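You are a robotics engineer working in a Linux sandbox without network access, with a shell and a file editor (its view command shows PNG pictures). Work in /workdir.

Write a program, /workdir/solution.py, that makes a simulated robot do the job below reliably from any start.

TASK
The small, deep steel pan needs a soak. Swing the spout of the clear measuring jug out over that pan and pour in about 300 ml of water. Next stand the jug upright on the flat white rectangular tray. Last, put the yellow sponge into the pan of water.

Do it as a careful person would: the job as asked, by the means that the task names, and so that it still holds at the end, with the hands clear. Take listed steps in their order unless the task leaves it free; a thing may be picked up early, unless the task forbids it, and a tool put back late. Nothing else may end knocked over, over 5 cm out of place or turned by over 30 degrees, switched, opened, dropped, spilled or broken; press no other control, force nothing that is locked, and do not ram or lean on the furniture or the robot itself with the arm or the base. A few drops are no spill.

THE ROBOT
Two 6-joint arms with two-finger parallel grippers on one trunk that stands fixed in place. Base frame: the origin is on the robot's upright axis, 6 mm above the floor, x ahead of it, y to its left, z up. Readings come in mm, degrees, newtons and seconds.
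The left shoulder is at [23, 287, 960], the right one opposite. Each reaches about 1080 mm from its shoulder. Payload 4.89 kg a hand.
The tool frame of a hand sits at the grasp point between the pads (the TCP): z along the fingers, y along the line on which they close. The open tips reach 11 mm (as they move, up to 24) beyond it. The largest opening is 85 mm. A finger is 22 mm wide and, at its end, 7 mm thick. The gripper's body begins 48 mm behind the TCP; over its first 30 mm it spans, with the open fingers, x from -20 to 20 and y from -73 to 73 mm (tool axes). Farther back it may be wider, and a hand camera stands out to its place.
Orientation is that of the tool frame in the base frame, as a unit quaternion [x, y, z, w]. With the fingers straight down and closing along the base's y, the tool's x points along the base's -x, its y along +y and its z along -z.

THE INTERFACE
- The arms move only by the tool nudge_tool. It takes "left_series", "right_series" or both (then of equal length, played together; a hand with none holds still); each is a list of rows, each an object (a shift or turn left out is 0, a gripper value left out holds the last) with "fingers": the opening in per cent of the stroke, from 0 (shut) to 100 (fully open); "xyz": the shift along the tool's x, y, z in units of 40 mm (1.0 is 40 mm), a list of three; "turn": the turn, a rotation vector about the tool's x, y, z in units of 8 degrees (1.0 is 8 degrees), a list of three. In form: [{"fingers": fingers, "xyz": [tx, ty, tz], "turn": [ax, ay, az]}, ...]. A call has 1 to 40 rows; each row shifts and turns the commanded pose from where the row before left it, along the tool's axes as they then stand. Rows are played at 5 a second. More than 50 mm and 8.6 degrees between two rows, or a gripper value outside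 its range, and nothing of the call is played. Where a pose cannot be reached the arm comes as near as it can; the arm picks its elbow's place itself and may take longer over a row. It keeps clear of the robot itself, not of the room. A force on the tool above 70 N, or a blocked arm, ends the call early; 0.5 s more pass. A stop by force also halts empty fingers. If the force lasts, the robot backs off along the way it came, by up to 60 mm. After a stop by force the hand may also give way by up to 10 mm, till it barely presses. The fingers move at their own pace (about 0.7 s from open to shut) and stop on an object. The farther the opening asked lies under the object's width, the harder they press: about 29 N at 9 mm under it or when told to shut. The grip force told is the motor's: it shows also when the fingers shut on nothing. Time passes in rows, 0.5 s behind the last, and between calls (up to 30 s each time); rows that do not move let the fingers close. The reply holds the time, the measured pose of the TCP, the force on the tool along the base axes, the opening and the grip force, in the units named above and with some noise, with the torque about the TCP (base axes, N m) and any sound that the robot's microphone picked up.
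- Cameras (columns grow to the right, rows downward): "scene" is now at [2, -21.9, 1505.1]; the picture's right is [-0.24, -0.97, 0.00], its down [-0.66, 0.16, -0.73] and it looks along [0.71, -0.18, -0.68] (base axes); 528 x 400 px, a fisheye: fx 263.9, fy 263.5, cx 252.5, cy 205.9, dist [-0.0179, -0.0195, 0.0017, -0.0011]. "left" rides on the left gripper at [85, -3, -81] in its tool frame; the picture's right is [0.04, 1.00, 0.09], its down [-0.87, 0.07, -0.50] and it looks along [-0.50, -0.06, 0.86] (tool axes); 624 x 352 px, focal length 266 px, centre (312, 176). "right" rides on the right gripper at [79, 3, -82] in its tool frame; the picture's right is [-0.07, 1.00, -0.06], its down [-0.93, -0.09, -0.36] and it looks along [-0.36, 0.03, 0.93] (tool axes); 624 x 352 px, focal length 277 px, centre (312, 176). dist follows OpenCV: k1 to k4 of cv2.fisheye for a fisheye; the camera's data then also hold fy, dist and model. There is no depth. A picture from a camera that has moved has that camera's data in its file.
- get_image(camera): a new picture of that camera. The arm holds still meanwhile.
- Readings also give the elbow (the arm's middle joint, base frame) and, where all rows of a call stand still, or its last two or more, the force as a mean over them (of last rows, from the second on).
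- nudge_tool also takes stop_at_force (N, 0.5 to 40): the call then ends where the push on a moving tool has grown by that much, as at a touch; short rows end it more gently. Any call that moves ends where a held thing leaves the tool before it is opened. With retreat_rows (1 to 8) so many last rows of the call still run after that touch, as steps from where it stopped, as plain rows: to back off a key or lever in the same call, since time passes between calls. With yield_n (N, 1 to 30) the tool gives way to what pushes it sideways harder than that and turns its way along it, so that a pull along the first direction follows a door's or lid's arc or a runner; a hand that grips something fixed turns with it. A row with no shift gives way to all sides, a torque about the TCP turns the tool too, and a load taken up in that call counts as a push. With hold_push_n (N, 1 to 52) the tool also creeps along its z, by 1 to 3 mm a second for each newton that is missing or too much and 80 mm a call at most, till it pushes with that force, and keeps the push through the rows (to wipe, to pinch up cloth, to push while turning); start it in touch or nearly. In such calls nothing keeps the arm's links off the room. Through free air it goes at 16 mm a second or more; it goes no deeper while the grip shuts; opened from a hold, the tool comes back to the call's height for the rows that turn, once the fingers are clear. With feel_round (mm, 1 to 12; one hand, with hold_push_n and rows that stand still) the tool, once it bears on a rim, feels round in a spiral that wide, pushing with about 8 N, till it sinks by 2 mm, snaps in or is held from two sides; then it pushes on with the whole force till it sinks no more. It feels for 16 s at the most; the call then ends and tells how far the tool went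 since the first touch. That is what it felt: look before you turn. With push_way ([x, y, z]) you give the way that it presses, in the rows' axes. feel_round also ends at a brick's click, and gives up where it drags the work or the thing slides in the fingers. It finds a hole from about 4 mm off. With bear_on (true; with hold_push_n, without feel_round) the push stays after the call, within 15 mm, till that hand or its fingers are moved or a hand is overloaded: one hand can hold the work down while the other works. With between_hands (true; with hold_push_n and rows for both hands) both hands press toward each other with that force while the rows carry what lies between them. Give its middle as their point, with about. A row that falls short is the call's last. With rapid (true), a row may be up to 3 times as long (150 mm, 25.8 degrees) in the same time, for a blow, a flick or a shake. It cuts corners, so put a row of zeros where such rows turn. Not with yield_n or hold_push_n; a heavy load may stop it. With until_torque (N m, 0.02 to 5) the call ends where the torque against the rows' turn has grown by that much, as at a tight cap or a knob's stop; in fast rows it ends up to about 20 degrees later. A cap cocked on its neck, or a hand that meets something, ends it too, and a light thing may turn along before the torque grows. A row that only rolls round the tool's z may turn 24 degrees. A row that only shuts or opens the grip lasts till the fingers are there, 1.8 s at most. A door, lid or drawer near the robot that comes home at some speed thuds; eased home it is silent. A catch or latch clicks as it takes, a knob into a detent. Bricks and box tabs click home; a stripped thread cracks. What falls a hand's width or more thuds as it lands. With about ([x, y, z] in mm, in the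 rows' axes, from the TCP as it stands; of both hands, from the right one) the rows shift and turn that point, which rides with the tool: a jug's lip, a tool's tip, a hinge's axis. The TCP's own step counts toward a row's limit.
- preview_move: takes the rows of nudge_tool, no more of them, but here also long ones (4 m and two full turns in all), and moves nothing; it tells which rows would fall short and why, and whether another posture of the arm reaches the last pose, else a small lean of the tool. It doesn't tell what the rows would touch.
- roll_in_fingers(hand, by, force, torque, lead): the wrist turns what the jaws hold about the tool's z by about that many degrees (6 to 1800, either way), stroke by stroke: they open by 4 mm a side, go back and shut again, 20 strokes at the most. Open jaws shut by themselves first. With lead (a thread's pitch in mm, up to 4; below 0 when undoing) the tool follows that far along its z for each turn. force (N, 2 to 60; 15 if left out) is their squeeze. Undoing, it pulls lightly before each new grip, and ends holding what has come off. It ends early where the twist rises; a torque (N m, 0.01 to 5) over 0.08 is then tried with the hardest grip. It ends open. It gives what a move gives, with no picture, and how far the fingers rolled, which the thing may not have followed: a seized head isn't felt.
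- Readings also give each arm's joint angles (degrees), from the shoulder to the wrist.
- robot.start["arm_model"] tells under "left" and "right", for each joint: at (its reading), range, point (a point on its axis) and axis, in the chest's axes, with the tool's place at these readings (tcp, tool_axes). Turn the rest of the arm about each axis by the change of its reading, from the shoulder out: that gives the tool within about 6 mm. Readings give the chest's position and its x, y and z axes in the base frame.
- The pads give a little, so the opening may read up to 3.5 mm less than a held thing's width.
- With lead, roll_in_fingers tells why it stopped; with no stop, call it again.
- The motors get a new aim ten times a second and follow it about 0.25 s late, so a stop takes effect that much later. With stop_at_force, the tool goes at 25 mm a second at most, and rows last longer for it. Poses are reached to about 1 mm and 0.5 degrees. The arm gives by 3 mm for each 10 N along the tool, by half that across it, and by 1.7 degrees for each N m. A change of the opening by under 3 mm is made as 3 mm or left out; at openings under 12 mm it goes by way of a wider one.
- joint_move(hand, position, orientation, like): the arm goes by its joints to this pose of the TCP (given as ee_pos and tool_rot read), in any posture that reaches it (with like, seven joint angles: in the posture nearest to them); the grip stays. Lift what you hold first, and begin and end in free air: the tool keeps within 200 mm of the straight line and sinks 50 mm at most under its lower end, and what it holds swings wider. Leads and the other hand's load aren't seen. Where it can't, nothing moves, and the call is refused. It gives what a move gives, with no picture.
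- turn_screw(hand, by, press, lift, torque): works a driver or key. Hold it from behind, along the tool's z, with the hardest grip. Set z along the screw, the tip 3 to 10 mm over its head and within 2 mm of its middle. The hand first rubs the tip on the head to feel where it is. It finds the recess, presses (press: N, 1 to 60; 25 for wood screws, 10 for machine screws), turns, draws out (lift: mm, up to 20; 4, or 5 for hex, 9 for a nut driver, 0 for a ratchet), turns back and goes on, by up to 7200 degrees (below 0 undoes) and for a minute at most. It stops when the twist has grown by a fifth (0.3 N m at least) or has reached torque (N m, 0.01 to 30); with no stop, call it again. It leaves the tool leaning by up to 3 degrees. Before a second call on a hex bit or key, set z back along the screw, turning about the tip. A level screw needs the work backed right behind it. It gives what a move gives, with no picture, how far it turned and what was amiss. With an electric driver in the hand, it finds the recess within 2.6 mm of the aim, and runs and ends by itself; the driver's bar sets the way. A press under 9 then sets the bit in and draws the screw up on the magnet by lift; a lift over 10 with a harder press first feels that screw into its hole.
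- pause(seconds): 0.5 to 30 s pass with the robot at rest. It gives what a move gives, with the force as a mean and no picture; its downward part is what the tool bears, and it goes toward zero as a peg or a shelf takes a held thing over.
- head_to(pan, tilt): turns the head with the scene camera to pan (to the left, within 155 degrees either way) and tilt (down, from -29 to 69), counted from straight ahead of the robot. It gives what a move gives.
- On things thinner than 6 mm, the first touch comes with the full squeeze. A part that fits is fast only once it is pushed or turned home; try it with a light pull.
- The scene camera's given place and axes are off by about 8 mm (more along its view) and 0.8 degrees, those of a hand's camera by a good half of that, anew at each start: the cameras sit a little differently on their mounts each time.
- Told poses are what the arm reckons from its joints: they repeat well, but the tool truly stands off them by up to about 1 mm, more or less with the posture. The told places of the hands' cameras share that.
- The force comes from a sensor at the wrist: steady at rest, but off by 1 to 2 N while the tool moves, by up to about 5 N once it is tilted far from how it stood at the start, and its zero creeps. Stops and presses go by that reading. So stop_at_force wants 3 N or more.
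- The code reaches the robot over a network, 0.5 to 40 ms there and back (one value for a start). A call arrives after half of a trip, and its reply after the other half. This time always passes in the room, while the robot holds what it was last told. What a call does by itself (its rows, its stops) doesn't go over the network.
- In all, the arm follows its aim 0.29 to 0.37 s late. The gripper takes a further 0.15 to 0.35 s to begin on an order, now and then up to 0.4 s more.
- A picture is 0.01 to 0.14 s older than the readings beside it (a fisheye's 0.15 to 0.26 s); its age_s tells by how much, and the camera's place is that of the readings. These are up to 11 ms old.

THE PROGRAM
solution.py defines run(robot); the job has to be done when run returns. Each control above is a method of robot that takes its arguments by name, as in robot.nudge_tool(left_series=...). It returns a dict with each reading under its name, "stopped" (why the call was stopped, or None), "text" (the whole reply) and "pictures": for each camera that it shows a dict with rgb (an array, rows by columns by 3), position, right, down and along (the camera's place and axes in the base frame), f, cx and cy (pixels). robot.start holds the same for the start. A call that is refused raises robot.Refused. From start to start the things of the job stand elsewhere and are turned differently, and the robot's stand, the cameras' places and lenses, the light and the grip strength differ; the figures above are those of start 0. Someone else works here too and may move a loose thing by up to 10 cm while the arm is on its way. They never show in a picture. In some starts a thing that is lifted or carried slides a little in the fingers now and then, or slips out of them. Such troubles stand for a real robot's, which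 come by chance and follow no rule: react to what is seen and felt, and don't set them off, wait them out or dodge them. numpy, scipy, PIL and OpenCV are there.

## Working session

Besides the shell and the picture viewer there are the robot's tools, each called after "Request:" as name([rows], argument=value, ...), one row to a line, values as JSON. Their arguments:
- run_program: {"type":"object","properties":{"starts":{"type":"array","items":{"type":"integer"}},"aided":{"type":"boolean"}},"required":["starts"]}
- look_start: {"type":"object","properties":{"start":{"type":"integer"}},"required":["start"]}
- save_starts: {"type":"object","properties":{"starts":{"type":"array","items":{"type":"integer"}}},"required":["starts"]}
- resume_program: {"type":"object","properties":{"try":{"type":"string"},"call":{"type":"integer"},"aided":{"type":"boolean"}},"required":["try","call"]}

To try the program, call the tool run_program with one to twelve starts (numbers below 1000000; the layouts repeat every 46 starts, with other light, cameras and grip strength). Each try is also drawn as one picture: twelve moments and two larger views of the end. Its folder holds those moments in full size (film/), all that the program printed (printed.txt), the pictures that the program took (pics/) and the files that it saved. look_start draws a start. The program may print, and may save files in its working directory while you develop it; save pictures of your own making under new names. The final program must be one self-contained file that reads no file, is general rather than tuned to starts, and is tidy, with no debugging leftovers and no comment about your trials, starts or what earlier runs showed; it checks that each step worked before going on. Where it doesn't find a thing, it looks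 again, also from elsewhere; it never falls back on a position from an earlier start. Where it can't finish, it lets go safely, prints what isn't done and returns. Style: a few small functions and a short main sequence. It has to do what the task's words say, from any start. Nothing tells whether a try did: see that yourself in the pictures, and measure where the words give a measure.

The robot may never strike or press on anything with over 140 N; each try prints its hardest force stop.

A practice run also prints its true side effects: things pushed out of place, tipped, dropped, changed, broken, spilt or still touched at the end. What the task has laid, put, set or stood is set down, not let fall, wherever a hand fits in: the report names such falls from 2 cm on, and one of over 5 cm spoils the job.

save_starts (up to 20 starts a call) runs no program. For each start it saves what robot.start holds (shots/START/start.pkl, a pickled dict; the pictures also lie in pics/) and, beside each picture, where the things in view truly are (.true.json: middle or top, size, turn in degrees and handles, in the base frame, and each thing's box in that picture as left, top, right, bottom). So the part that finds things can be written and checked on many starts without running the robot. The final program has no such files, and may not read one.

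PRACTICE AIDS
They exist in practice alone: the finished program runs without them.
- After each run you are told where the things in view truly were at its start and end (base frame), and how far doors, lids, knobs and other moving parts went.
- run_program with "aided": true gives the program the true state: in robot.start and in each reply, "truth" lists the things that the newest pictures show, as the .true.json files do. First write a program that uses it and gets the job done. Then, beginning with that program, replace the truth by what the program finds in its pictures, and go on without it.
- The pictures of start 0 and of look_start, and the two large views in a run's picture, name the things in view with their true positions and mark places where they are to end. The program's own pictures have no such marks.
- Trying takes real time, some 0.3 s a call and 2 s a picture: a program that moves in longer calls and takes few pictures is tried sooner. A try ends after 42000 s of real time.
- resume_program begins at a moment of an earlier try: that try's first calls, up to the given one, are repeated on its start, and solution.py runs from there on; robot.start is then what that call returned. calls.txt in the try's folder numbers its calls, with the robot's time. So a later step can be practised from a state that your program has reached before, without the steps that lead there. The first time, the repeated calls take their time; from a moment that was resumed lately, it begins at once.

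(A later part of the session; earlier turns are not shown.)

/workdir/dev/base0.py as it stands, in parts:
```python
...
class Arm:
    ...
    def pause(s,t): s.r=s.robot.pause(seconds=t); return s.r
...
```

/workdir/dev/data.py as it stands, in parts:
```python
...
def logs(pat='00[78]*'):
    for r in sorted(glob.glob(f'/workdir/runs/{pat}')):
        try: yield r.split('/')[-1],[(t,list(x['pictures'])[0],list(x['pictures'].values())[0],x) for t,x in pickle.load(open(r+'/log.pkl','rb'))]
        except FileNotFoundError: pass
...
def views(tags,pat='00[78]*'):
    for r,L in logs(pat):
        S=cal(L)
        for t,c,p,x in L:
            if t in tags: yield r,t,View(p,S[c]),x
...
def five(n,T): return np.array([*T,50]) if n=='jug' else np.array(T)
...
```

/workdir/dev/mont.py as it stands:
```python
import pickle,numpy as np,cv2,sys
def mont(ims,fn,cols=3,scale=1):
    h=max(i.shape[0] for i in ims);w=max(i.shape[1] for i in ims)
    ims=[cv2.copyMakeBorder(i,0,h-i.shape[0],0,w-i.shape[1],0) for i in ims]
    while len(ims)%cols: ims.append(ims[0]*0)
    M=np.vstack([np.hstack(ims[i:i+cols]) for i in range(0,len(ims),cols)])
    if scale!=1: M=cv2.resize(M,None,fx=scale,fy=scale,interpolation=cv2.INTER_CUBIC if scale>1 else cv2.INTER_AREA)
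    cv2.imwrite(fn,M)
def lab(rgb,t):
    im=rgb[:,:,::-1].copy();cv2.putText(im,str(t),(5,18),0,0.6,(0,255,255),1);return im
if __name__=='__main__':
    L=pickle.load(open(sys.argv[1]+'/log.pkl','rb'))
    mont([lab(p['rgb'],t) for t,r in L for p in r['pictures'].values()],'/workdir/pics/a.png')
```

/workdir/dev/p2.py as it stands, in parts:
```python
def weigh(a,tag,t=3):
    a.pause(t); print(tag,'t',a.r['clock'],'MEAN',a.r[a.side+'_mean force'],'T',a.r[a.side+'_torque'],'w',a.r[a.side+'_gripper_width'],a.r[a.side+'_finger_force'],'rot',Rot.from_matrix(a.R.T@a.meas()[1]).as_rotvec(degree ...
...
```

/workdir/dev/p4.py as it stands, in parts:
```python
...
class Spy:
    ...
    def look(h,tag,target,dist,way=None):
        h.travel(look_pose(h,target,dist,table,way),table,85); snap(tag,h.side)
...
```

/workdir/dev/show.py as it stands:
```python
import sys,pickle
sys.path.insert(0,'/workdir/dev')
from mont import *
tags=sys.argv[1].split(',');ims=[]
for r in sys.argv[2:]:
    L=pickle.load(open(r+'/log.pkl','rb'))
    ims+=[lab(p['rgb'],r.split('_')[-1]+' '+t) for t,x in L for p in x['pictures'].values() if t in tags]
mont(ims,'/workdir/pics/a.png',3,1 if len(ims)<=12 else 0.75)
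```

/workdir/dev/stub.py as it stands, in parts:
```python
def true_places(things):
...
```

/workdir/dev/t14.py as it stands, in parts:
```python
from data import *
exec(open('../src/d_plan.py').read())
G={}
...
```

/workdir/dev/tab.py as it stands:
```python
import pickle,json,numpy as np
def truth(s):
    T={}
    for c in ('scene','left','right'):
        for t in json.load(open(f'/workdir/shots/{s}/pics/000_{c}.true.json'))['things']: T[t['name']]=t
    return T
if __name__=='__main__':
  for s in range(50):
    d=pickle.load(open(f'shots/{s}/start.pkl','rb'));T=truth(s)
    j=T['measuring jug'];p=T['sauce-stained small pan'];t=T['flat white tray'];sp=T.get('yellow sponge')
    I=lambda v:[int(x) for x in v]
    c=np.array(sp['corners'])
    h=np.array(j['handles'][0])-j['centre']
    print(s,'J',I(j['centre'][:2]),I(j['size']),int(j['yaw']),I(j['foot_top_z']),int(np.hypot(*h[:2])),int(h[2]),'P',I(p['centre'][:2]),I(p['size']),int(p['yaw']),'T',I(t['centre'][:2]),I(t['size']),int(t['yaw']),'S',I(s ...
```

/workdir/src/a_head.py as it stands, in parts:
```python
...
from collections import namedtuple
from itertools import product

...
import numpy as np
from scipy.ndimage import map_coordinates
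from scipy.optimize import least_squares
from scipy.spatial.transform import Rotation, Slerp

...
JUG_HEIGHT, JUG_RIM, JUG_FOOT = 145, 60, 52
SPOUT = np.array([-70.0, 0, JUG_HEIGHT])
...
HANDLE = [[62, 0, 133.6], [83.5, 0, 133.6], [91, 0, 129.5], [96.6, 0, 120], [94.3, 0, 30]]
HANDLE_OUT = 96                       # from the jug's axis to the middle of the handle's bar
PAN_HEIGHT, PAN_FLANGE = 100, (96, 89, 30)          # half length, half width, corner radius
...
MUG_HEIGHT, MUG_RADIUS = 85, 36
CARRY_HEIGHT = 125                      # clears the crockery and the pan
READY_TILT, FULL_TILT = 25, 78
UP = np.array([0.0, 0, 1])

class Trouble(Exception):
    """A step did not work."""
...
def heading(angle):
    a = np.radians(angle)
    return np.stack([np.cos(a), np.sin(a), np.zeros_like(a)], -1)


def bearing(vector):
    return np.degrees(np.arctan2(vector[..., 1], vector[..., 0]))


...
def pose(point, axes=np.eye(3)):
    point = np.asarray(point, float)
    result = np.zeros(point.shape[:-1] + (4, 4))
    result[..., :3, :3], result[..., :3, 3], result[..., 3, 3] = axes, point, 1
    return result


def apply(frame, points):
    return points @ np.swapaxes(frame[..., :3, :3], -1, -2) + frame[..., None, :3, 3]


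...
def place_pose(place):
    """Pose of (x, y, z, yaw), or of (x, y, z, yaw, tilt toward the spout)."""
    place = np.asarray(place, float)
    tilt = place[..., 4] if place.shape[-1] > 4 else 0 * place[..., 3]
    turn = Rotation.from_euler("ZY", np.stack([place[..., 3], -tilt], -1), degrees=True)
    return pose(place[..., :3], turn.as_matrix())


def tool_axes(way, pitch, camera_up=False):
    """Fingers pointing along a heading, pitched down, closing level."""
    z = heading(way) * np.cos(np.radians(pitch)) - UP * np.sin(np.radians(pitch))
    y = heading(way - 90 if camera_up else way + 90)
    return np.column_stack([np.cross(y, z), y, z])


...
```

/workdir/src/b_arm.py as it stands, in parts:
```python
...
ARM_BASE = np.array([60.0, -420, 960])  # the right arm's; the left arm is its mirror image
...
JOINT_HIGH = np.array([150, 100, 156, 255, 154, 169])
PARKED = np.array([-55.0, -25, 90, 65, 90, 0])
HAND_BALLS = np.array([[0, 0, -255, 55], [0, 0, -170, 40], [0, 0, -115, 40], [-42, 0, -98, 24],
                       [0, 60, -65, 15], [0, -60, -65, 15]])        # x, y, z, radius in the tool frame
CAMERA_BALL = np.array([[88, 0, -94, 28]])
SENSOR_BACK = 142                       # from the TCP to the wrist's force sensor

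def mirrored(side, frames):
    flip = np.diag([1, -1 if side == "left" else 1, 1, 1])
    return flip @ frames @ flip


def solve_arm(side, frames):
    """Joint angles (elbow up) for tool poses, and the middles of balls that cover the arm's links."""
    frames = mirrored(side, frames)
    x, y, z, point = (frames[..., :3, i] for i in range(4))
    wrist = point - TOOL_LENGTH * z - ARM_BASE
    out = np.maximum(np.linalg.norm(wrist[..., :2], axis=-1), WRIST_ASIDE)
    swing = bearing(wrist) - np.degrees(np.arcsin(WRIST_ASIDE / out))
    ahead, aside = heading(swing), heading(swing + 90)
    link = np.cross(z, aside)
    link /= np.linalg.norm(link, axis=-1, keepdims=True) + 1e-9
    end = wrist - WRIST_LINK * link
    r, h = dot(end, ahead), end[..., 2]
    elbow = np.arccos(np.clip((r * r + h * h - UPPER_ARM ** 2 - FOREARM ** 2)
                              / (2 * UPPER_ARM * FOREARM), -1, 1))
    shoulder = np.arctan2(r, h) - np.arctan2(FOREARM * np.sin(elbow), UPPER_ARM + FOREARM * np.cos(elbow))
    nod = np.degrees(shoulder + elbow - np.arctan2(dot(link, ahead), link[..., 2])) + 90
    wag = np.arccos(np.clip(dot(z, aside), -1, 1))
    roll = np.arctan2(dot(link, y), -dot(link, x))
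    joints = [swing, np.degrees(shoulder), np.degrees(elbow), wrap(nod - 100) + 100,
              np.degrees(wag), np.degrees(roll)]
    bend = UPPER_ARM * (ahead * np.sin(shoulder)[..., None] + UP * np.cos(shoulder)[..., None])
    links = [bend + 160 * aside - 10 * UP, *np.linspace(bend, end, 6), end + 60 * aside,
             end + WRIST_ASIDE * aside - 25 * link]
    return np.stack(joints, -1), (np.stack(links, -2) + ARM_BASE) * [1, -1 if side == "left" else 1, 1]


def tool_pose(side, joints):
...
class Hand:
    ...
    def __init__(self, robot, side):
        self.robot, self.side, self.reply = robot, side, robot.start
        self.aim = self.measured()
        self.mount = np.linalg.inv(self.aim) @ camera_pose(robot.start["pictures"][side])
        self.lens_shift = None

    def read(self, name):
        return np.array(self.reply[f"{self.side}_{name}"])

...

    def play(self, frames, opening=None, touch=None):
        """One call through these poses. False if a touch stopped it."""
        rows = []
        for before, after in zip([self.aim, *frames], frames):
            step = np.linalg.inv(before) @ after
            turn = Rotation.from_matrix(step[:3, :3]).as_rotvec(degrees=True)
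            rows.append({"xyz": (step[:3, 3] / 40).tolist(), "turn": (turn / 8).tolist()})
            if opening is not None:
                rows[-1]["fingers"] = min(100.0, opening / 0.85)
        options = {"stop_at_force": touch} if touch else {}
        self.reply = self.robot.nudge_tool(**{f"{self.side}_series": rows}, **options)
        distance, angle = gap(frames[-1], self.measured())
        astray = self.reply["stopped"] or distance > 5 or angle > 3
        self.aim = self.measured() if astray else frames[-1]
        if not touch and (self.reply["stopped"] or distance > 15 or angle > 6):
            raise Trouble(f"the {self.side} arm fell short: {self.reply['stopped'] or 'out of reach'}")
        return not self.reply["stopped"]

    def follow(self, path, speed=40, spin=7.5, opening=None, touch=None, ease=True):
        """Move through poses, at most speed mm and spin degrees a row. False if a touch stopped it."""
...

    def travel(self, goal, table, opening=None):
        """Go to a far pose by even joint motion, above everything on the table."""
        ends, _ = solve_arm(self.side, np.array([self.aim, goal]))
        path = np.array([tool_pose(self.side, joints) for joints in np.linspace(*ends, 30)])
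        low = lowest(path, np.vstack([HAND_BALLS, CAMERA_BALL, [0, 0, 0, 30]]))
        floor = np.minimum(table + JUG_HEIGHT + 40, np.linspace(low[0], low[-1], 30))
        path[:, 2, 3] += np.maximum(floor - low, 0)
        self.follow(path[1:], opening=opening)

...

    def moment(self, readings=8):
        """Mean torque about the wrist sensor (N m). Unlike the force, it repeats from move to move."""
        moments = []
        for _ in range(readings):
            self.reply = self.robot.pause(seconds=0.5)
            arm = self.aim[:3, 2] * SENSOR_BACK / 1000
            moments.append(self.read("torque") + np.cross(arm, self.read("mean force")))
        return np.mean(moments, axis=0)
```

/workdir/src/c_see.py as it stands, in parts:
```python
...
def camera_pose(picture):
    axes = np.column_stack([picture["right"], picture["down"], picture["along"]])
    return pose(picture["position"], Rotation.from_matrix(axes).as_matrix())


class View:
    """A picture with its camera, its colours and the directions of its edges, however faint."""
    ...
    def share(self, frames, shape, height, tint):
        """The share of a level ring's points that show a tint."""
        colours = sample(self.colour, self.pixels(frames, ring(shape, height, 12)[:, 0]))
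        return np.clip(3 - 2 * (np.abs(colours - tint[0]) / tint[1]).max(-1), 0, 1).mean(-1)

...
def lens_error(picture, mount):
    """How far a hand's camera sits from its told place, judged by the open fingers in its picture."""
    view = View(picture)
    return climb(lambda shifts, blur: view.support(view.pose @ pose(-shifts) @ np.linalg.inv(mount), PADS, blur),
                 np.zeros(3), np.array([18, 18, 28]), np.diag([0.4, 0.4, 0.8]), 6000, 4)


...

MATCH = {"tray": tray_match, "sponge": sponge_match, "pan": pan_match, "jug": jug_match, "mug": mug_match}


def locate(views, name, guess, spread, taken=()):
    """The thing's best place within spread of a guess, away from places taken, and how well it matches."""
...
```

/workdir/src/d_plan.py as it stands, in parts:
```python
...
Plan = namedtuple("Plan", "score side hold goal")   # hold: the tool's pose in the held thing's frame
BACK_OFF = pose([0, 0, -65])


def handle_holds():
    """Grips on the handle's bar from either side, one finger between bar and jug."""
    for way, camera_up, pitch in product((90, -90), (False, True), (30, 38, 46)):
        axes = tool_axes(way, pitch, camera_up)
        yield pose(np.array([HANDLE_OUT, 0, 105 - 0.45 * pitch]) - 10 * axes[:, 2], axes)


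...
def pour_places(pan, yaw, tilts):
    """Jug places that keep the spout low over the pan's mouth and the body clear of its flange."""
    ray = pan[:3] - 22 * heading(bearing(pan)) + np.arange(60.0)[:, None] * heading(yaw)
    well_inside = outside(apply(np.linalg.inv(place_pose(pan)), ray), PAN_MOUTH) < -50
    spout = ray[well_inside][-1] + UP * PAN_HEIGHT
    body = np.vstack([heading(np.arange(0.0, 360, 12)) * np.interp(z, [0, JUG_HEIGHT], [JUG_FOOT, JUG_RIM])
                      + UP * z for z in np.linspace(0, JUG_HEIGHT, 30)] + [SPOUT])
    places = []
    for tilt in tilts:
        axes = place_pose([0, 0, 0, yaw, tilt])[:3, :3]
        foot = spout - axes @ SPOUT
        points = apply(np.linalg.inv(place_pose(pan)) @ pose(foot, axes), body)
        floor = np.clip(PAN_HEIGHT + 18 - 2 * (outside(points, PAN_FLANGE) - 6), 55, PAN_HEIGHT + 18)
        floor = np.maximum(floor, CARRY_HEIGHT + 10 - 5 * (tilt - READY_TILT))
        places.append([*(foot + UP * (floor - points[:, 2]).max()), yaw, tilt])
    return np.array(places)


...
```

View /workdir/pics/a.png

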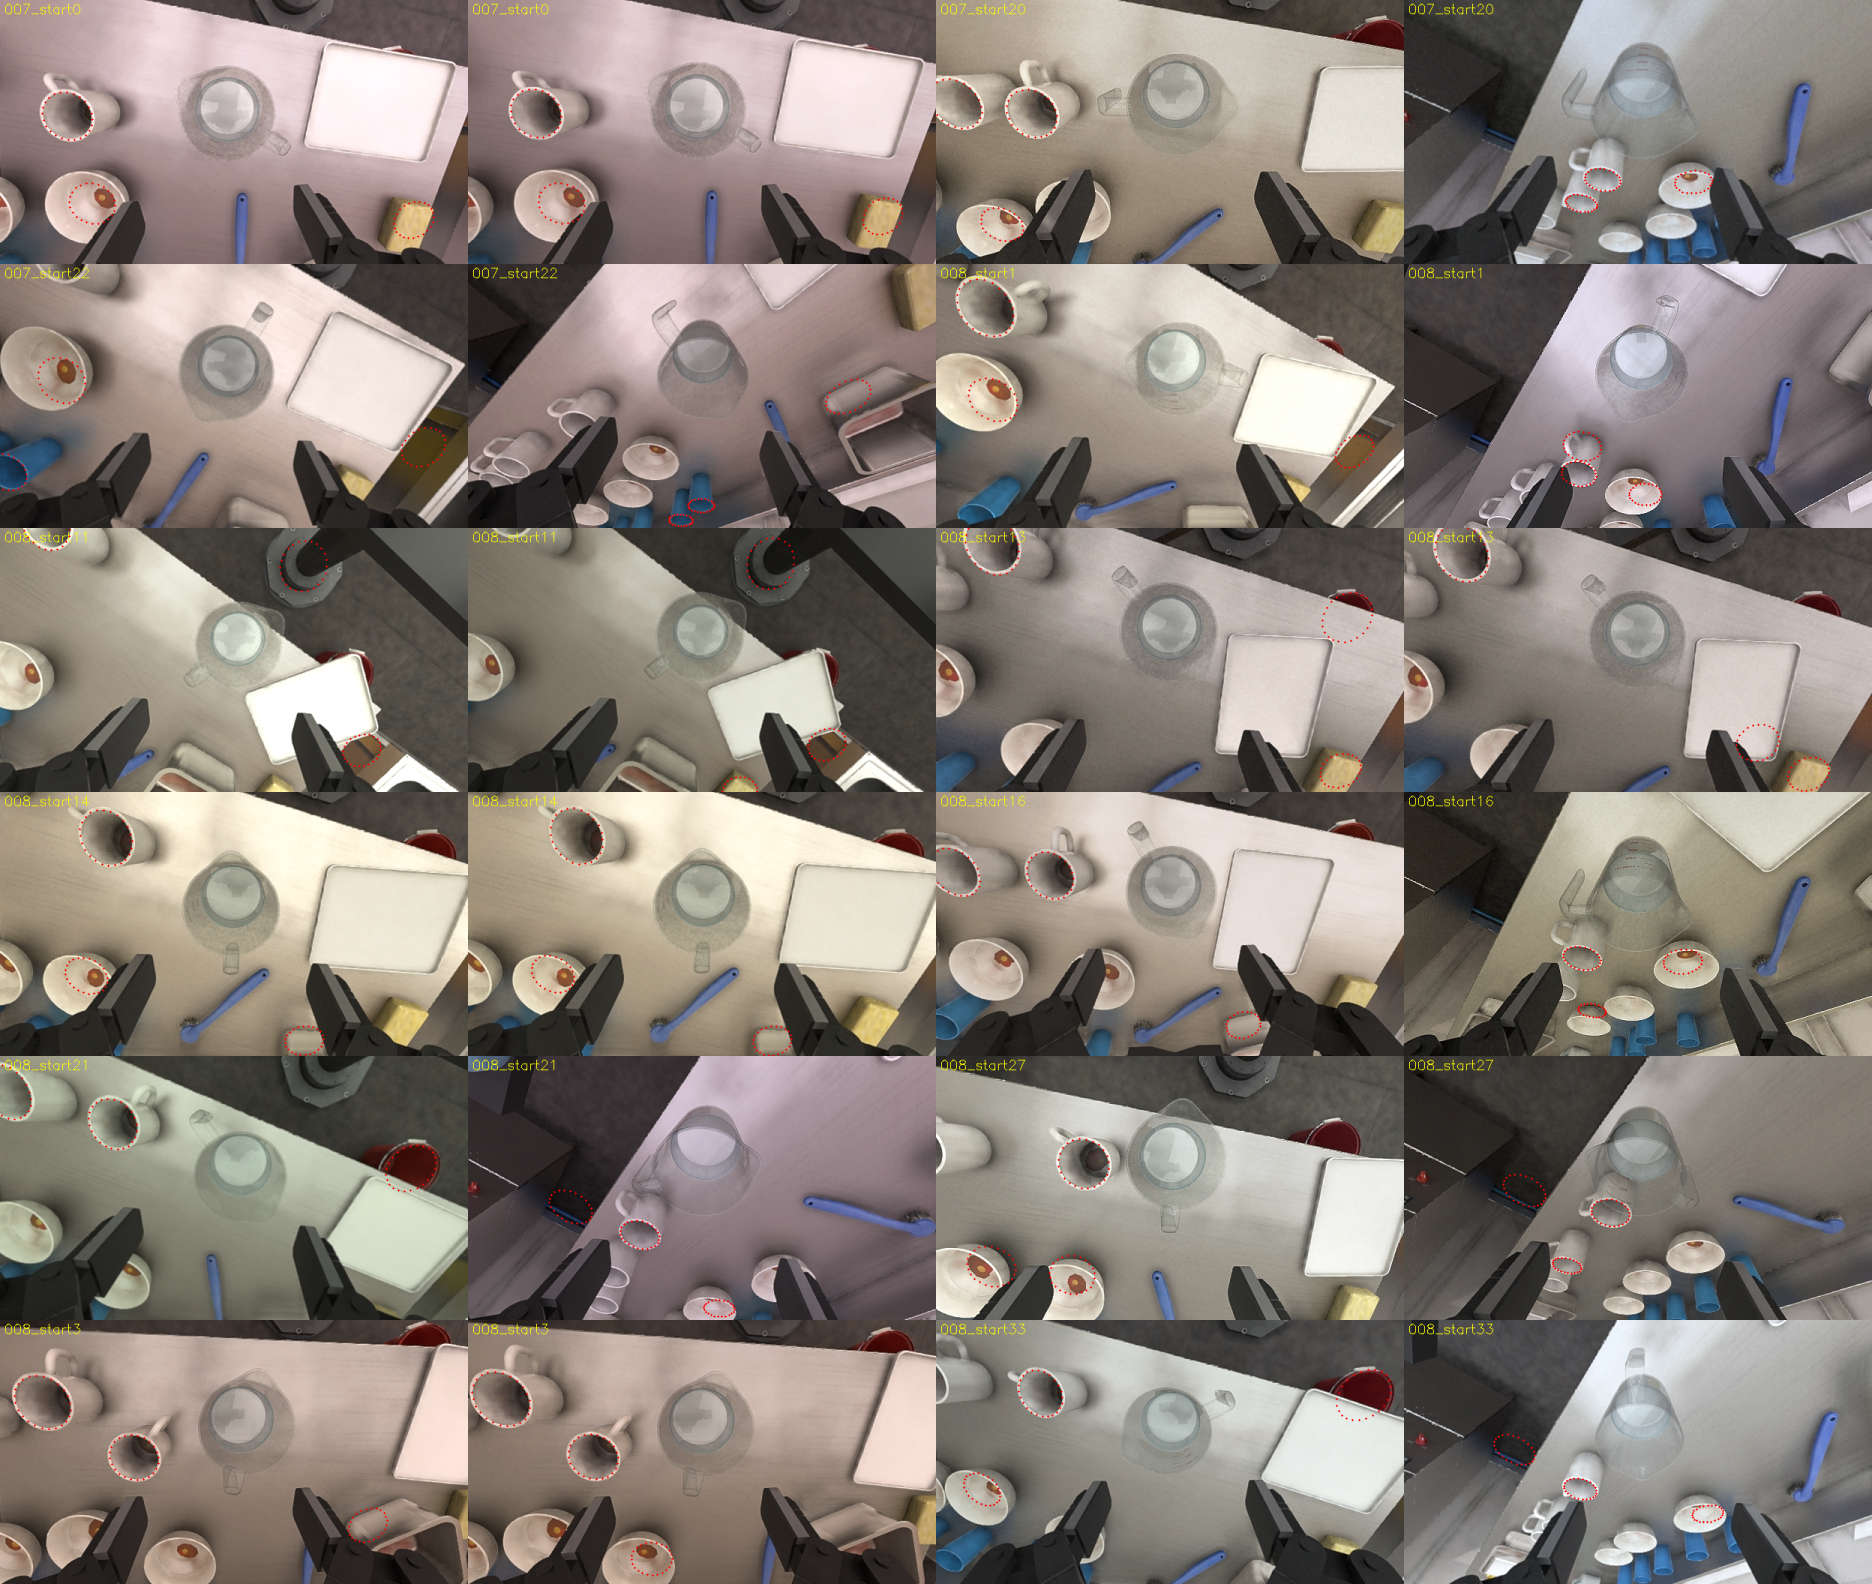

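```bash
cd /workdir/dev; cat > t16.py <<'E'
from data import *
C=[('hover','jug'),('pre','jug'),('scene2','pan'),('scene3','pan'),('ready','pan'),('scene3','tray'),('scene4','tray'),('overtray','tray'),('low','tray'),('spre','sponge'),('sover','pan')]
E={}
rng=np.random.default_rng(1)
for r,t,v,x in views([c[0] for c in C]+['scene']):
    if t=='scene':
        R={n:locate([v],n,np.array([*x['T'][n][:2],880,x['T'][n][3]]),[60,50,0,15])[0] for n in('pan','tray')};continue
    for tt,n in C:
        if tt!=t: continue
        P=R[n] if v.fisheye else five(n,x['T'][n])
        if n=='jug': P[4]=locate([v],n,P+[0,0,0,0,10],[5,5,3,4,10])[0][4]
        o=[]
        for k in range(3):
            Q=P.copy()
            if k: Q[:3]+=heading(rng.uniform(0,360))*rng.uniform(35,100)
            a=locate([v],n,Q,[7,7,0,5,0])[1];b=locate([v],n,Q,[110,110,0,30,0])[1];o+=[a,b]
        E.setdefault((t,n),[]).append(o)
for k,e in E.items():
    e=(np.array(e)*100).round().astype(int);print(k);print('  true',e[:,0],'gain',e[:,1]-e[:,0]);print('  stale',np.sort(e[:,[2,4]].ravel())[::2],'gain',np.sort((e[:,[3,5]]-e[:,[2,4]]).ravel())[::2])
E
python3 t16.py; cd ..; python3 dev/show.py pan3 runs/00[78]*
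```

```text
('hover', 'jug')
  true [38 25 17 28 42 41 35 20 20 34 26 32 32 24 15 28 25] gain [0 0 0 0 0 0 0 0 0 0 0 0 0 0 1 0 0]
  stale [ 0  1  2  2  3  3  4  5  5  6  6  6  7  8  8  9 12] gain [10 11 14 15 16 17 19 20 21 24 24 27 29 30 33 35 39]
('pre', 'jug')
  true [36 24 24 34 35 39 25 24 19 31 22 34 23 32 13 26 29] gain [0 0 0 0 0 0 0 1 0 0 0 1 0 0 0 0 0]
  stale [-3 -2  1  2  2  3  4  4  4  4  5  6  6  7  7  9 10] gain [ 9 12 16 19 19 20 22 24 24 25 26 26 27 28 30 31 32]
('scene2', 'pan')
  true [64 59 10 50 59 60 59 55 61 13 61 60 12 43 47] gain [ 0  0 20  0  0  0  0  0  0 13  0  0 11  1  0]
  stale [-2  3  5  6 12 15 19 20 22 23 24 28 29 32 35] gain [ 4 14 18 18 23 25 27 32 33 35 36 40 45 54 58]
('ready', 'pan')
  true [4 2 3 8 3 8 1 1 0 3 1 7 1 6 1] gain [20  8 23  6 17  8 10  6 12 10 12  4  7 22  9]
  stale [0 0 0 0 0 1 1 2 2 3 4 4 5 5 9] gain [ 5  5  6  7  8  8  8  9 10 11 11 12 12 13 14]
('scene3', 'pan')
  true [33 36 37 51 69  7 31 29 28 49 60 62 37  2 35] gain [ 1  1  0  0  0 12  2  0  6  0  0  0  1 18  0]
  stale [-4 -2  1  3  5  5  7 10 11 11 16 17 19 21 25] gain [ 7 10 15 17 18 26 29 30 30 32 33 35 38 55 58]
('scene3', 'tray')
  true [83 79 41 77 83 51 66 87 35 65 79 72 46 85 65] gain [0 0 0 0 0 0 0 0 0 0 0 0 0 0 0]
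  stale [-2 -1  2  2  5  6  7 12 13 14 14 15 16 21 28] gain [25 32 33 39 44 51 52 55 56 67 71 72 74 78 85]
('overtray', 'tray')
  true [ 5  1  3  8 10 19  1  1  4  3  4  4  1  8  1] gain [0 0 1 2 0 0 2 2 0 0 0 2 3 0 1]
  stale [0 0 0 0 0 0 0 0 0 1 1 1 2 2 3] gain [ 0  2  2  2  2  3  3  4  4  4  4  6  7 10 14]
('scene4', 'tray')
  true [14 14 21 71 38 66 16 19 19 64 41 58 28 74 21] gain [0 0 0 0 0 0 8 0 1 0 0 0 0 0 0]
  stale [ 0  1  1  1  2  2  3  3  5  6  7  7  8 13 15] gain [ 6 12 15 17 18 19 20 25 27 38 44 53 57 59 64]
('low', 'tray')
  true [12  0  9 10 13 18 26  5  5  8  7 10 12 26  5 11  7] gain [ 0  0  0  0  1 -1  0  1  4  5  3  0  1  0  8  2  0]
  stale [0 0 0 1 1 1 1 1 1 2 2 2 3 3 5 6 8] gain [ 0  2  5  5  7  8  8  9  9 10 11 12 12 12 12 18 24]
('spre', 'sponge')
  true [34 84 71 48 89 83 83 91 82 39 89 87 90 87 40] gain [0 0 0 7 0 0 0 0 0 0 0 0 0 0 0]
  stale [ 0  0  3  3  3  4  5  8  9 10 11 12 13 17 23] gain [23 36 39 52 62 67 67 70 71 74 74 78 80 85 86]
('sover', 'pan')
  true [38 43 42 40 52 43 40 34 44 37 53 42 35 45] gain [0 0 0 0 0 0 0 0 0 0 0 0 0 0]
  stale [ 3  4  6  7  7  8  9 10 11 12 14 16 18 23] gain [17 17 20 25 27 29 30 32 32 34 36 38 43 47]
```

View /workdir/pics/a.png

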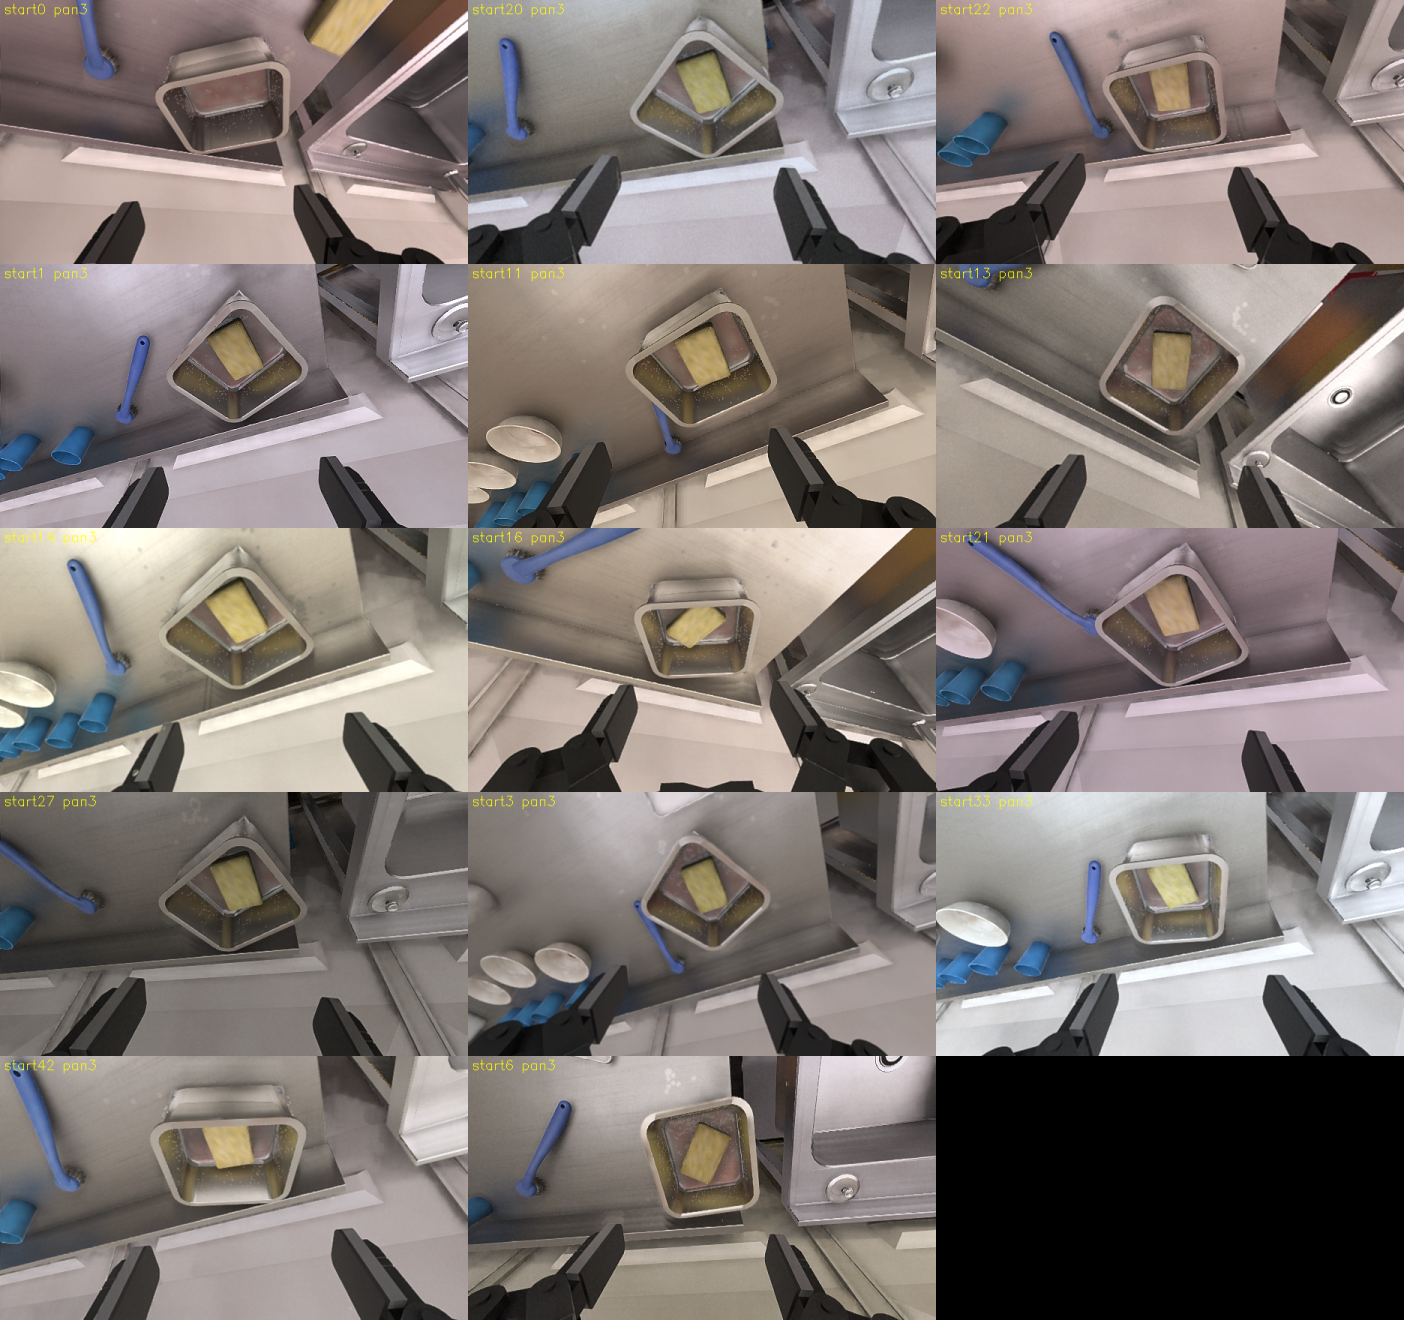

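```bash
cd /workdir/dev; cat > t17.py <<'E'
from data import *
for r,t,v,x in views(('pan3','pan2')):
    P=x['T']['pan'];print(r,t,round(locate([v],'sponge',P+[0,0,8,0],[25,25,8,90])[1],2),v.share(place_pose([P]),(14,14,14),50,YELLOW).round(2))
def balls(side,F):
    B=np.vstack([HAND_BALLS,CAMERA_BALL,[0,0,0,50]]);L=solve_arm(side,F)[1];base=ARM_BASE*[1,-1 if side=='left' else 1,1]
    return np.vstack([np.c_[apply(F,B[:,:3]),B[:,3]],np.c_[L,60+0*L[:,0]]])
LL=list(logs())
for P in ((-55,-25,90,65,90,0),(-15,-25,62,37,90,0),(-25,-25,62,37,90,0),(-35,-20,57,37,90,0)):
    o=[]
    for r,L in LL:
        m=999
        for t,c,p,x in L:
            if c=='scene': continue
            other='left' if c=='right' else 'right';a=balls(c,x['tool'][c]);b=balls(other,tool_pose(other,np.array(P,float)))
            m=min(m,(np.linalg.norm(a[:,None,:3]-b[:,:3],axis=-1)-a[:,3:]-b[:,3]).min())
        o.append(int(m))
    b=balls('right',tool_pose('right',np.array(P,float)));d=b[:,:3]-[0,0,1505]
    print(P,o,'bearing',bearing(d).round()+np.degrees(b[:,3]/np.linalg.norm(d,axis=1)).round(),'down',np.degrees(np.arcsin(-d[:,2]/np.linalg.norm(d,axis=1))).round())
S=[]
for s in range(50):
    st=pickle.load(open(f'/workdir/shots/{s}/start.pkl','rb'))
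    for c in('left','right'):
        F=pose(st[c+'_ee_pos'],Rotation.from_quat(st[c+'_tool_rot']).as_matrix());p=st['pictures'][c];t0=time.time();S.append(lens_error(p,np.linalg.inv(F)@camera_pose(p))[1])
    T=true_places(truth(s).values())
    if s<46: print(s,st['head pan, tilt'],[int(bearing(T[n])) for n in('jug','tray','sponge','pan')],end=' | ')
print(np.percentile(S,[0,5,50])*100,time.time()-t0)
E
python3 t17.py
```

```text
007_start0 pan2 0.0 [0.]
007_start0 pan3 0.0 [0.]
007_start20 pan2 0.05 [0.1]
007_start20 pan3 0.84 [1.]
007_start22 pan2 0.0 [0.]
007_start22 pan3 0.79 [1.]
008_start1 pan2 0.03 [0.]
008_start1 pan3 0.86 [1.]
008_start11 pan2 0.0 [0.]
008_start11 pan3 0.84 [1.]
008_start13 pan2 0.0 [0.]
008_start13 pan3 0.84 [1.]
008_start14 pan2 0.0 [0.]
008_start14 pan3 0.89 [1.]
008_start16 pan2 0.0 [0.]
008_start16 pan3 0.66 [1.]
008_start21 pan2 0.0 [0.]
008_start21 pan3 0.8 [1.]
008_start27 pan2 0.01 [0.]
008_start27 pan3 0.86 [1.]
008_start3 pan2 0.0 [0.]
008_start3 pan3 0.94 [1.]
008_start33 pan2 0.03 [0.]
008_start33 pan3 0.76 [1.]
008_start42 pan2 0.06 [0.]
008_start42 pan3 0.66 [1.]
008_start6 pan2 0.02 [0.]
008_start6 pan3 0.86 [1.]
008_start9 pan2 0.0 [0.]
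(-55, -25, 90, 65, 90, 0) [144, 95, 143, 50, 66, 287, 163, 77, 19, 91, 65, 12, 115, 248, 86] bearing [-55. -57. -57. -58. -54. -64. -58. -56. -51. -88. -76. -68. -62. -58. -55. -49. -41.] down [-2.  6. 10. 11. 15. 14. 14. 20. 40. 30. 22. 14.  8.  3. -1. -1. -1.]
(-15, -25, 62, 37, 90, 0) [238, 60, 142, 164, 104, 358, 209, 34, 20, 46, 128, -8, 65, 250, 125] bearing [-46. -48. -47. -47. -44. -57. -57. -46. -96. -99. -91. -81. -72. -63. -55. -46. -35.] down [-22. -11.  -4.  -1.   4.   3.  -1.  12.  36.  22.  15.   6.  -5. -15. -24. -27. -33.]
(-25, -25, 62, 37, 90, 0) [232, 77, 150, 159, 115, 327, 219, 51, 47, 65, 142, 3, 84, 263, 146] bearing [-48. -50. -50. -49. -46. -59. -57. -49. -87. -98. -88. -79. -70. -61. -54. -45. -32.] down [-20. -10.  -3.  -1.   3.   3.  -1.  11.  40.  24.  16.   6.  -5. -15. -23. -25. -29.]
(-35, -20, 57, 37, 90, 0) [196, 112, 178, 109, 116, 317, 219, 89, 45, 104, 114, 38, 135, 286, 133] bearing [-49. -51. -51. -52. -47. -59. -55. -49. -68. -91. -81. -72. -65. -57. -52. -44. -33.] down [-19. -11.  -5.  -2.   1.   1.  -3.   8.  37.  23.  14.   3.  -7. -15. -22. -23. -25.]
0 [-13.9, 42.8] [-25, -1, 6, -1] | 1 [1.2, 32.5] [-8, 17, 21, 12] | 2 [5.8, 46.6] [-9, 21, 19, 9] | 3 [11.3, 30.5] [-29, 10, 15, 2] | 4 [-4.0, 41.0] [-23, 10, 14, 2] | 5 [5.5, 53.9] [-13, 9, 15, 6] | 6 [24.8, 49.8] [16, 37, 50, 49] | 7 [14.6, 52.4] [-20, 9, 13, 3] | 8 [3.6, 56.5] [-13, 11, 19, 6] | 9 [-27.2, 28.1] [-33, 2, 7, 0] | 10 [-14.0, 34.8] [-17, 9, 14, 2] | 11 [4.8, 35.6] [-12, 12, 13, 0] | 12 [3.0, 31.3] [-20, 11, 16, 13] | 13 [-33.0, 22.2] [-59, -39, -26, -34] | 14 [-25.2, 25.9] [-23, 1, 9, 0] | 15 [7.8, 21.7] [-17, 8, 15, 2] | 16 [5.5, 48.9] [-29, -11, 7, -4] | 17 [10.9, 23.6] [-21, 4, 14, 2] | 18 [-2.0, 49.5] [-31, -1, 2, -4] | 19 [-17.9, 31.9] [-35, -5, 4, -7] | 20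 [-12.5, 61.3] [-24, 10, 16, 11] | 21 [-7.2, 29.4] [-27, 9, 13, 0] | 22 [4.5, 47.5] [-13, 9, 12, 2] | 23 [-12.7, 40.4] [-21, 2, 4, -5] | 24 [15.0, 26.2] [-22, 8, 9, -1] | 25 [-19.9, 23.5] [-23, 2, 10, -3] | 26 [15.6, 30.6] [-16, 8, 20, 5] | 27 [-1.8, 32.2] [-26, 10, 12, 9] | 28 [-26.4, 62.1] [-21, 1, 12, 0] | 29 [-19.0, 24.1] [-14, 7, 18, 5] | 30 [-28.6, 49.3] [-24, 1, 10, 0] | 31 [6.6, 46.3] [-17, 10, 12, 10] | 32 [4.0, 42.1] [-13, 6, 9, -4] | 33 [0.8, 50.2] [-25, 6, 10, 2] | 34 [7.1, 20.4] [-25, 1, 9, -3] | 35 [-15.9, 44.8] [-23, 12, 11, 0] | 36 [-8.0, 33.2] [-26, 7, 13, 5] | 37 [-31.0, 58.8] [-33, 0, 4, -6] | 38 [-23.2, 49.8] [-30, -4, 9, 0] | 39 [-5.2, 34.9] [-24, 11, 17, 4] | 40 [22.7, 43.7] [19, 46, 53, 48] | 41 [-20.8, 53.7] [-24, 9, 13, 10] | 42 [-21.2, 61.9] [-21, 6, 9, 2] | 43 [3.5, 52.9] [-23, 19, 19, 6] | 44 [7.2, 23.2] [-6, -3, 7, 3] | 45 [-7.6, 60.0] [-22, 16, 15, 4] | [48.4 62.4 78.2] 0.1766655445098877
```

```bash
cd /workdir && python3 - <<'E'
import re
s=open('src/a_head.py').read()
s=s.replace("from scipy.ndimage import map_coordinates\nfrom scipy.optimize import least_squares\n","")
s=s.replace("from itertools import product","from itertools import cycle, product")
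s=s.replace("CARRY_HEIGHT = 125                      # clears the crockery and the pan","CARRY_HEIGHT = 140                      # clears the crockery and the pan, even if the load slides down")
s=s.replace("HANDLE_OUT = 96                       #","HANDLE_OUT = 96                         #")
s=s.replace('''def tool_axes(''','''def place_of(frame):
    return np.array([*frame[:3, 3], bearing(frame[:3, 0]), np.degrees(np.arcsin(frame[2, 0]))])


def tool_axes(''')
s=s.replace('UP = np.array','SIDES = ("left", "right")\nUP = np.array')
open('src/a_head.py','w').write(s)

s=open('src/b_arm.py').read()
s=s.replace("PARKED = np.array([-55.0, -25, 90, 65, 90, 0])","PARKED = np.array([-25.0, -25, 62, 37, 90, 0])")
s=s.replace("SENSOR_BACK = 142 ","OPEN = 85\nSENSOR_BACK = 142 ")
s=s.replace('''def solve_arm(''','''def arm_base(side):
    return mirrored(side, pose(ARM_BASE))[:3, 3]


def solve_arm(''')
s=s.replace('''        self.lens_shift = None
''','''        self.lens_fits = [lens_error(robot.start["pictures"][side], self.mount)]
        self.hold = self.origin = None      # the tool's pose in the held thing's frame; where that stood
''')
s=s.replace('''    def play(self''','''    def look(self):
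        picture = self.robot.get_image(camera=self.side)["pictures"][self.side]
        if self.read("gripper_width") > OPEN - 1:
            self.lens_fits.append(lens_error(picture, self.mount))
        return View(picture, max(self.lens_fits, key=lambda fit: fit[1])[0])

    def play(self''')
s=s.replace('min(100.0, opening / 0.85)','min(100.0, 100 * opening / OPEN)')
s=s.replace('''        if not touch and (self.reply["stopped"]''','''        if "left the tool" in (self.reply["stopped"] or ""):
            self.hold = None
            raise Trouble("the load slipped out of the fingers")
        if not touch and (self.reply["stopped"]''')
s=s.replace('''    def travel(self''','''    def creep(self, goal, opening=None):
        """Move slowly to a pose that nothing should be in the way of."""
        if not self.follow([goal], 5, opening=opening, touch=6):
            raise Trouble("the hand touched something on its way in")

    def travel(self''')
a=s.index('    def moment(')
s=s[:a]+'''    def weigh(self):
        """The held jug's grams, up to a constant. The wrist's torque tells them better than its force."""
        sensor, moments = pose([0, 0, -SENSOR_BACK]), []
        for _ in range(8):
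            self.reply = self.robot.pause(seconds=0.5)
            moments.append(1000 * self.read("torque") + SENSOR_BACK * np.cross(self.aim[:3, 2], self.read("mean force")))
        return np.mean(moments, axis=0) @ heading(self.load()[3]) / (self.hold @ sensor)[1, 3] / 0.00981

    def load(self):
        """The held thing's place."""
        return place_of(self.aim @ np.linalg.inv(self.hold))


'''
open('src/b_arm.py','w').write(s)

s=open('src/c_see.py').read()
s=s.replace('''"mug": mug_match}
''','''"mug": mug_match}
SURE = {"tray": 0.28, "sponge": 0.35, "pan": 0.33, "jug": 0.2, "mug": 0.52}      # least score of a real sighting
''')
s+='''def has_moved(view, name, place):
    """Whether the view shows the thing clearly better elsewhere than at its place."""
    here = locate([view], name, place, [7, 7, 0, 5, 0])[1]
    return locate([view], name, place, [110, 110, 0, 45, 0])[1] > max(SURE[name], here + 0.1)


'''
open('src/c_see.py','w').write(s)

s=open('src/d_plan.py').read()
s=s.replace("105 - 0.45 * pitch]) - 10 * axes","105 - 0.45 * pitch]) - 13 * axes")
s=s.replace("np.linspace(0, JUG_HEIGHT, 30)] + [SPOUT])","np.linspace(-SLIDE, JUG_HEIGHT, 34)] + [SPOUT, SPOUT - UP * SLIDE])")
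s=s.replace("BACK_OFF = pose([0, 0, -65])","BACK_OFF = pose([0, 0, -65])\nSLIDE = 20                                          # the jug may slide till its handle hangs on a finger")
open('src/d_plan.py','w').write(s)
E
grep -n "axes\[:, 2\]" src/d_plan.py; grep -h "^lift" runs/008*/printed.txt; python3 - <<'E'
import sys;sys.path.insert(0,'/workdir/dev')
from data import *
exec(open('/workdir/src/d_plan.py').read())
for r,L in logs():
    g={t:x for t,c,p,x in L};side=list(g['in']['pictures'])[0]
    h=lambda t:(np.linalg.inv(g['shut']['tool'][side])@[*g[t]['raw']['measuring jug']['handles'][0],1])[:3]
    print(r,int(np.degrees(np.arcsin(-g['in']['tool'][side][2,2]))),h('pre'),h('in')-h('pre'),h('shut')-h('pre'))
E
```

```text
12:        yield pose(np.array([HANDLE_OUT, 0, 105 - 0.45 * pitch]) - 13 * axes[:, 2], axes)
lift 32 t 51.7 w 10.4 24.0 centre off [ 0. -5. -5.] handle off [-0. -7. -1.] tilt 4
lift 31 t 46.1 w 10.0 25.7 centre off [ 1. -8. -5.] handle off [-1. -2. -1.] tilt 3
lift 31 t 42.1 w 10.1 38.0 centre off [ 1. -8. -6.] handle off [-0. -5. -2.] tilt 3
lift 31 t 43.7 w 9.9 28.8 centre off [ 1. -5. -5.] handle off [-0. -8. -0.] tilt 3
lift 32 t 47.8 w 10.1 43.8 centre off [-1.  5. -3.] handle off [-2.  6. -0.] tilt 4
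lift 32 t 49.1 w 9.9 34.1 centre off [ 1.  3. -4.] handle off [ 1.  6. -1.] tilt 4
lift 32 t 50.0 w 10.0 36.4 centre off [ 1. -4. -5.] handle off [ 1. -5. -1.] tilt 3
lift 31 t 45.4 w 10.4 24.5 centre off [ 0. -8. -6.] handle off [ 0. -5. -1.] tilt 4
lift 32 t 50.3 w 9.9 41.0 centre off [ 0. -4. -5.] handle off [ 0. -5. -2.] tilt 3
lift 25 t 36.1 w 10.5 26.6 centre off [-0. -5. -7.] handle off [-0. -8. -2.] tilt 4
lift 71 t 105.2 w 10.5 26.5 centre off [-0.  6. -8.] handle off [-1.  8. -3.] tilt 5
lift 31 t 45.8 w 10.0 41.1 centre off [ 0.  9. -5.] handle off [ 0.  7. -1.] tilt 3
lift 31 t 46.9 w 10.1 38.5 centre off [ 0. -4. -5.] handle off [-0. -6. -1.] tilt 3
007_start0 37 [ 7.8  0.3 15.1] [-3.2 -1.9  4.2] [-3.5 -0.6  4.6]
007_start20 38 [ 7.7 -1.4 15.6] [0. 0. 0.] [-3.1  2.2  2.5]
007_start22 38 [ 6.4 -1.4 16.8] [-3.   1.4  3.9] [-3.   1.4  3.9]
008_start1 38 [ 6.4  0.2 15.7] [-3.6 -1.4  4.7] [-3.3 -0.1  4.2]
008_start11 46 [ 3.6  1.1 14.4] [-1.7 -4.5  1.7] [-1.6 -0.4  1.5]
008_start13 45 [-3.4 -0.5 14. ] [3.5 4.5 3.5] [3.  0.1 2.9]
008_start14 37 [ 6.3  2.1 15.7] [-3.9 -2.9  5.1] [-4.1 -1.9  5.3]
008_start16 38 [ 6.1 -0.5 15.9] [-3.8  1.8  4.9] [-4.1  2.6  5.3]
008_start21 37 [ 6.4 -1.6 16.4] [-2.9  1.9  3.8] [-2.4  1.3  3.1]
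008_start27 37 [ 7.4  1.4 15.4] [-3.5 -1.9  4.6] [-3.  -0.8  3.9]
008_start3 46 [ 2.9  1.2 14.4] [-2.4 -5.8  2.4] [-3.  -1.7  2.9]
008_start33 37 [ 7.3  0.7 15.6] [-3.1 -1.6  4.1] [-2.7 -1.   3.5]
008_start42 38 [ 8.4 -2.  16. ] [-5.   2.7  6.4] [-5.6  2.6  7.2]
008_start6 46 [ 3.2 -0.4 14.4] [-4.8  4.8  4.7] [-4.5  0.4  4.4]
008_start9 38 [ 5.7  1.3 16.7] [-2.3 -2.5  3. ] [-2.  -1.6  2.6]
```

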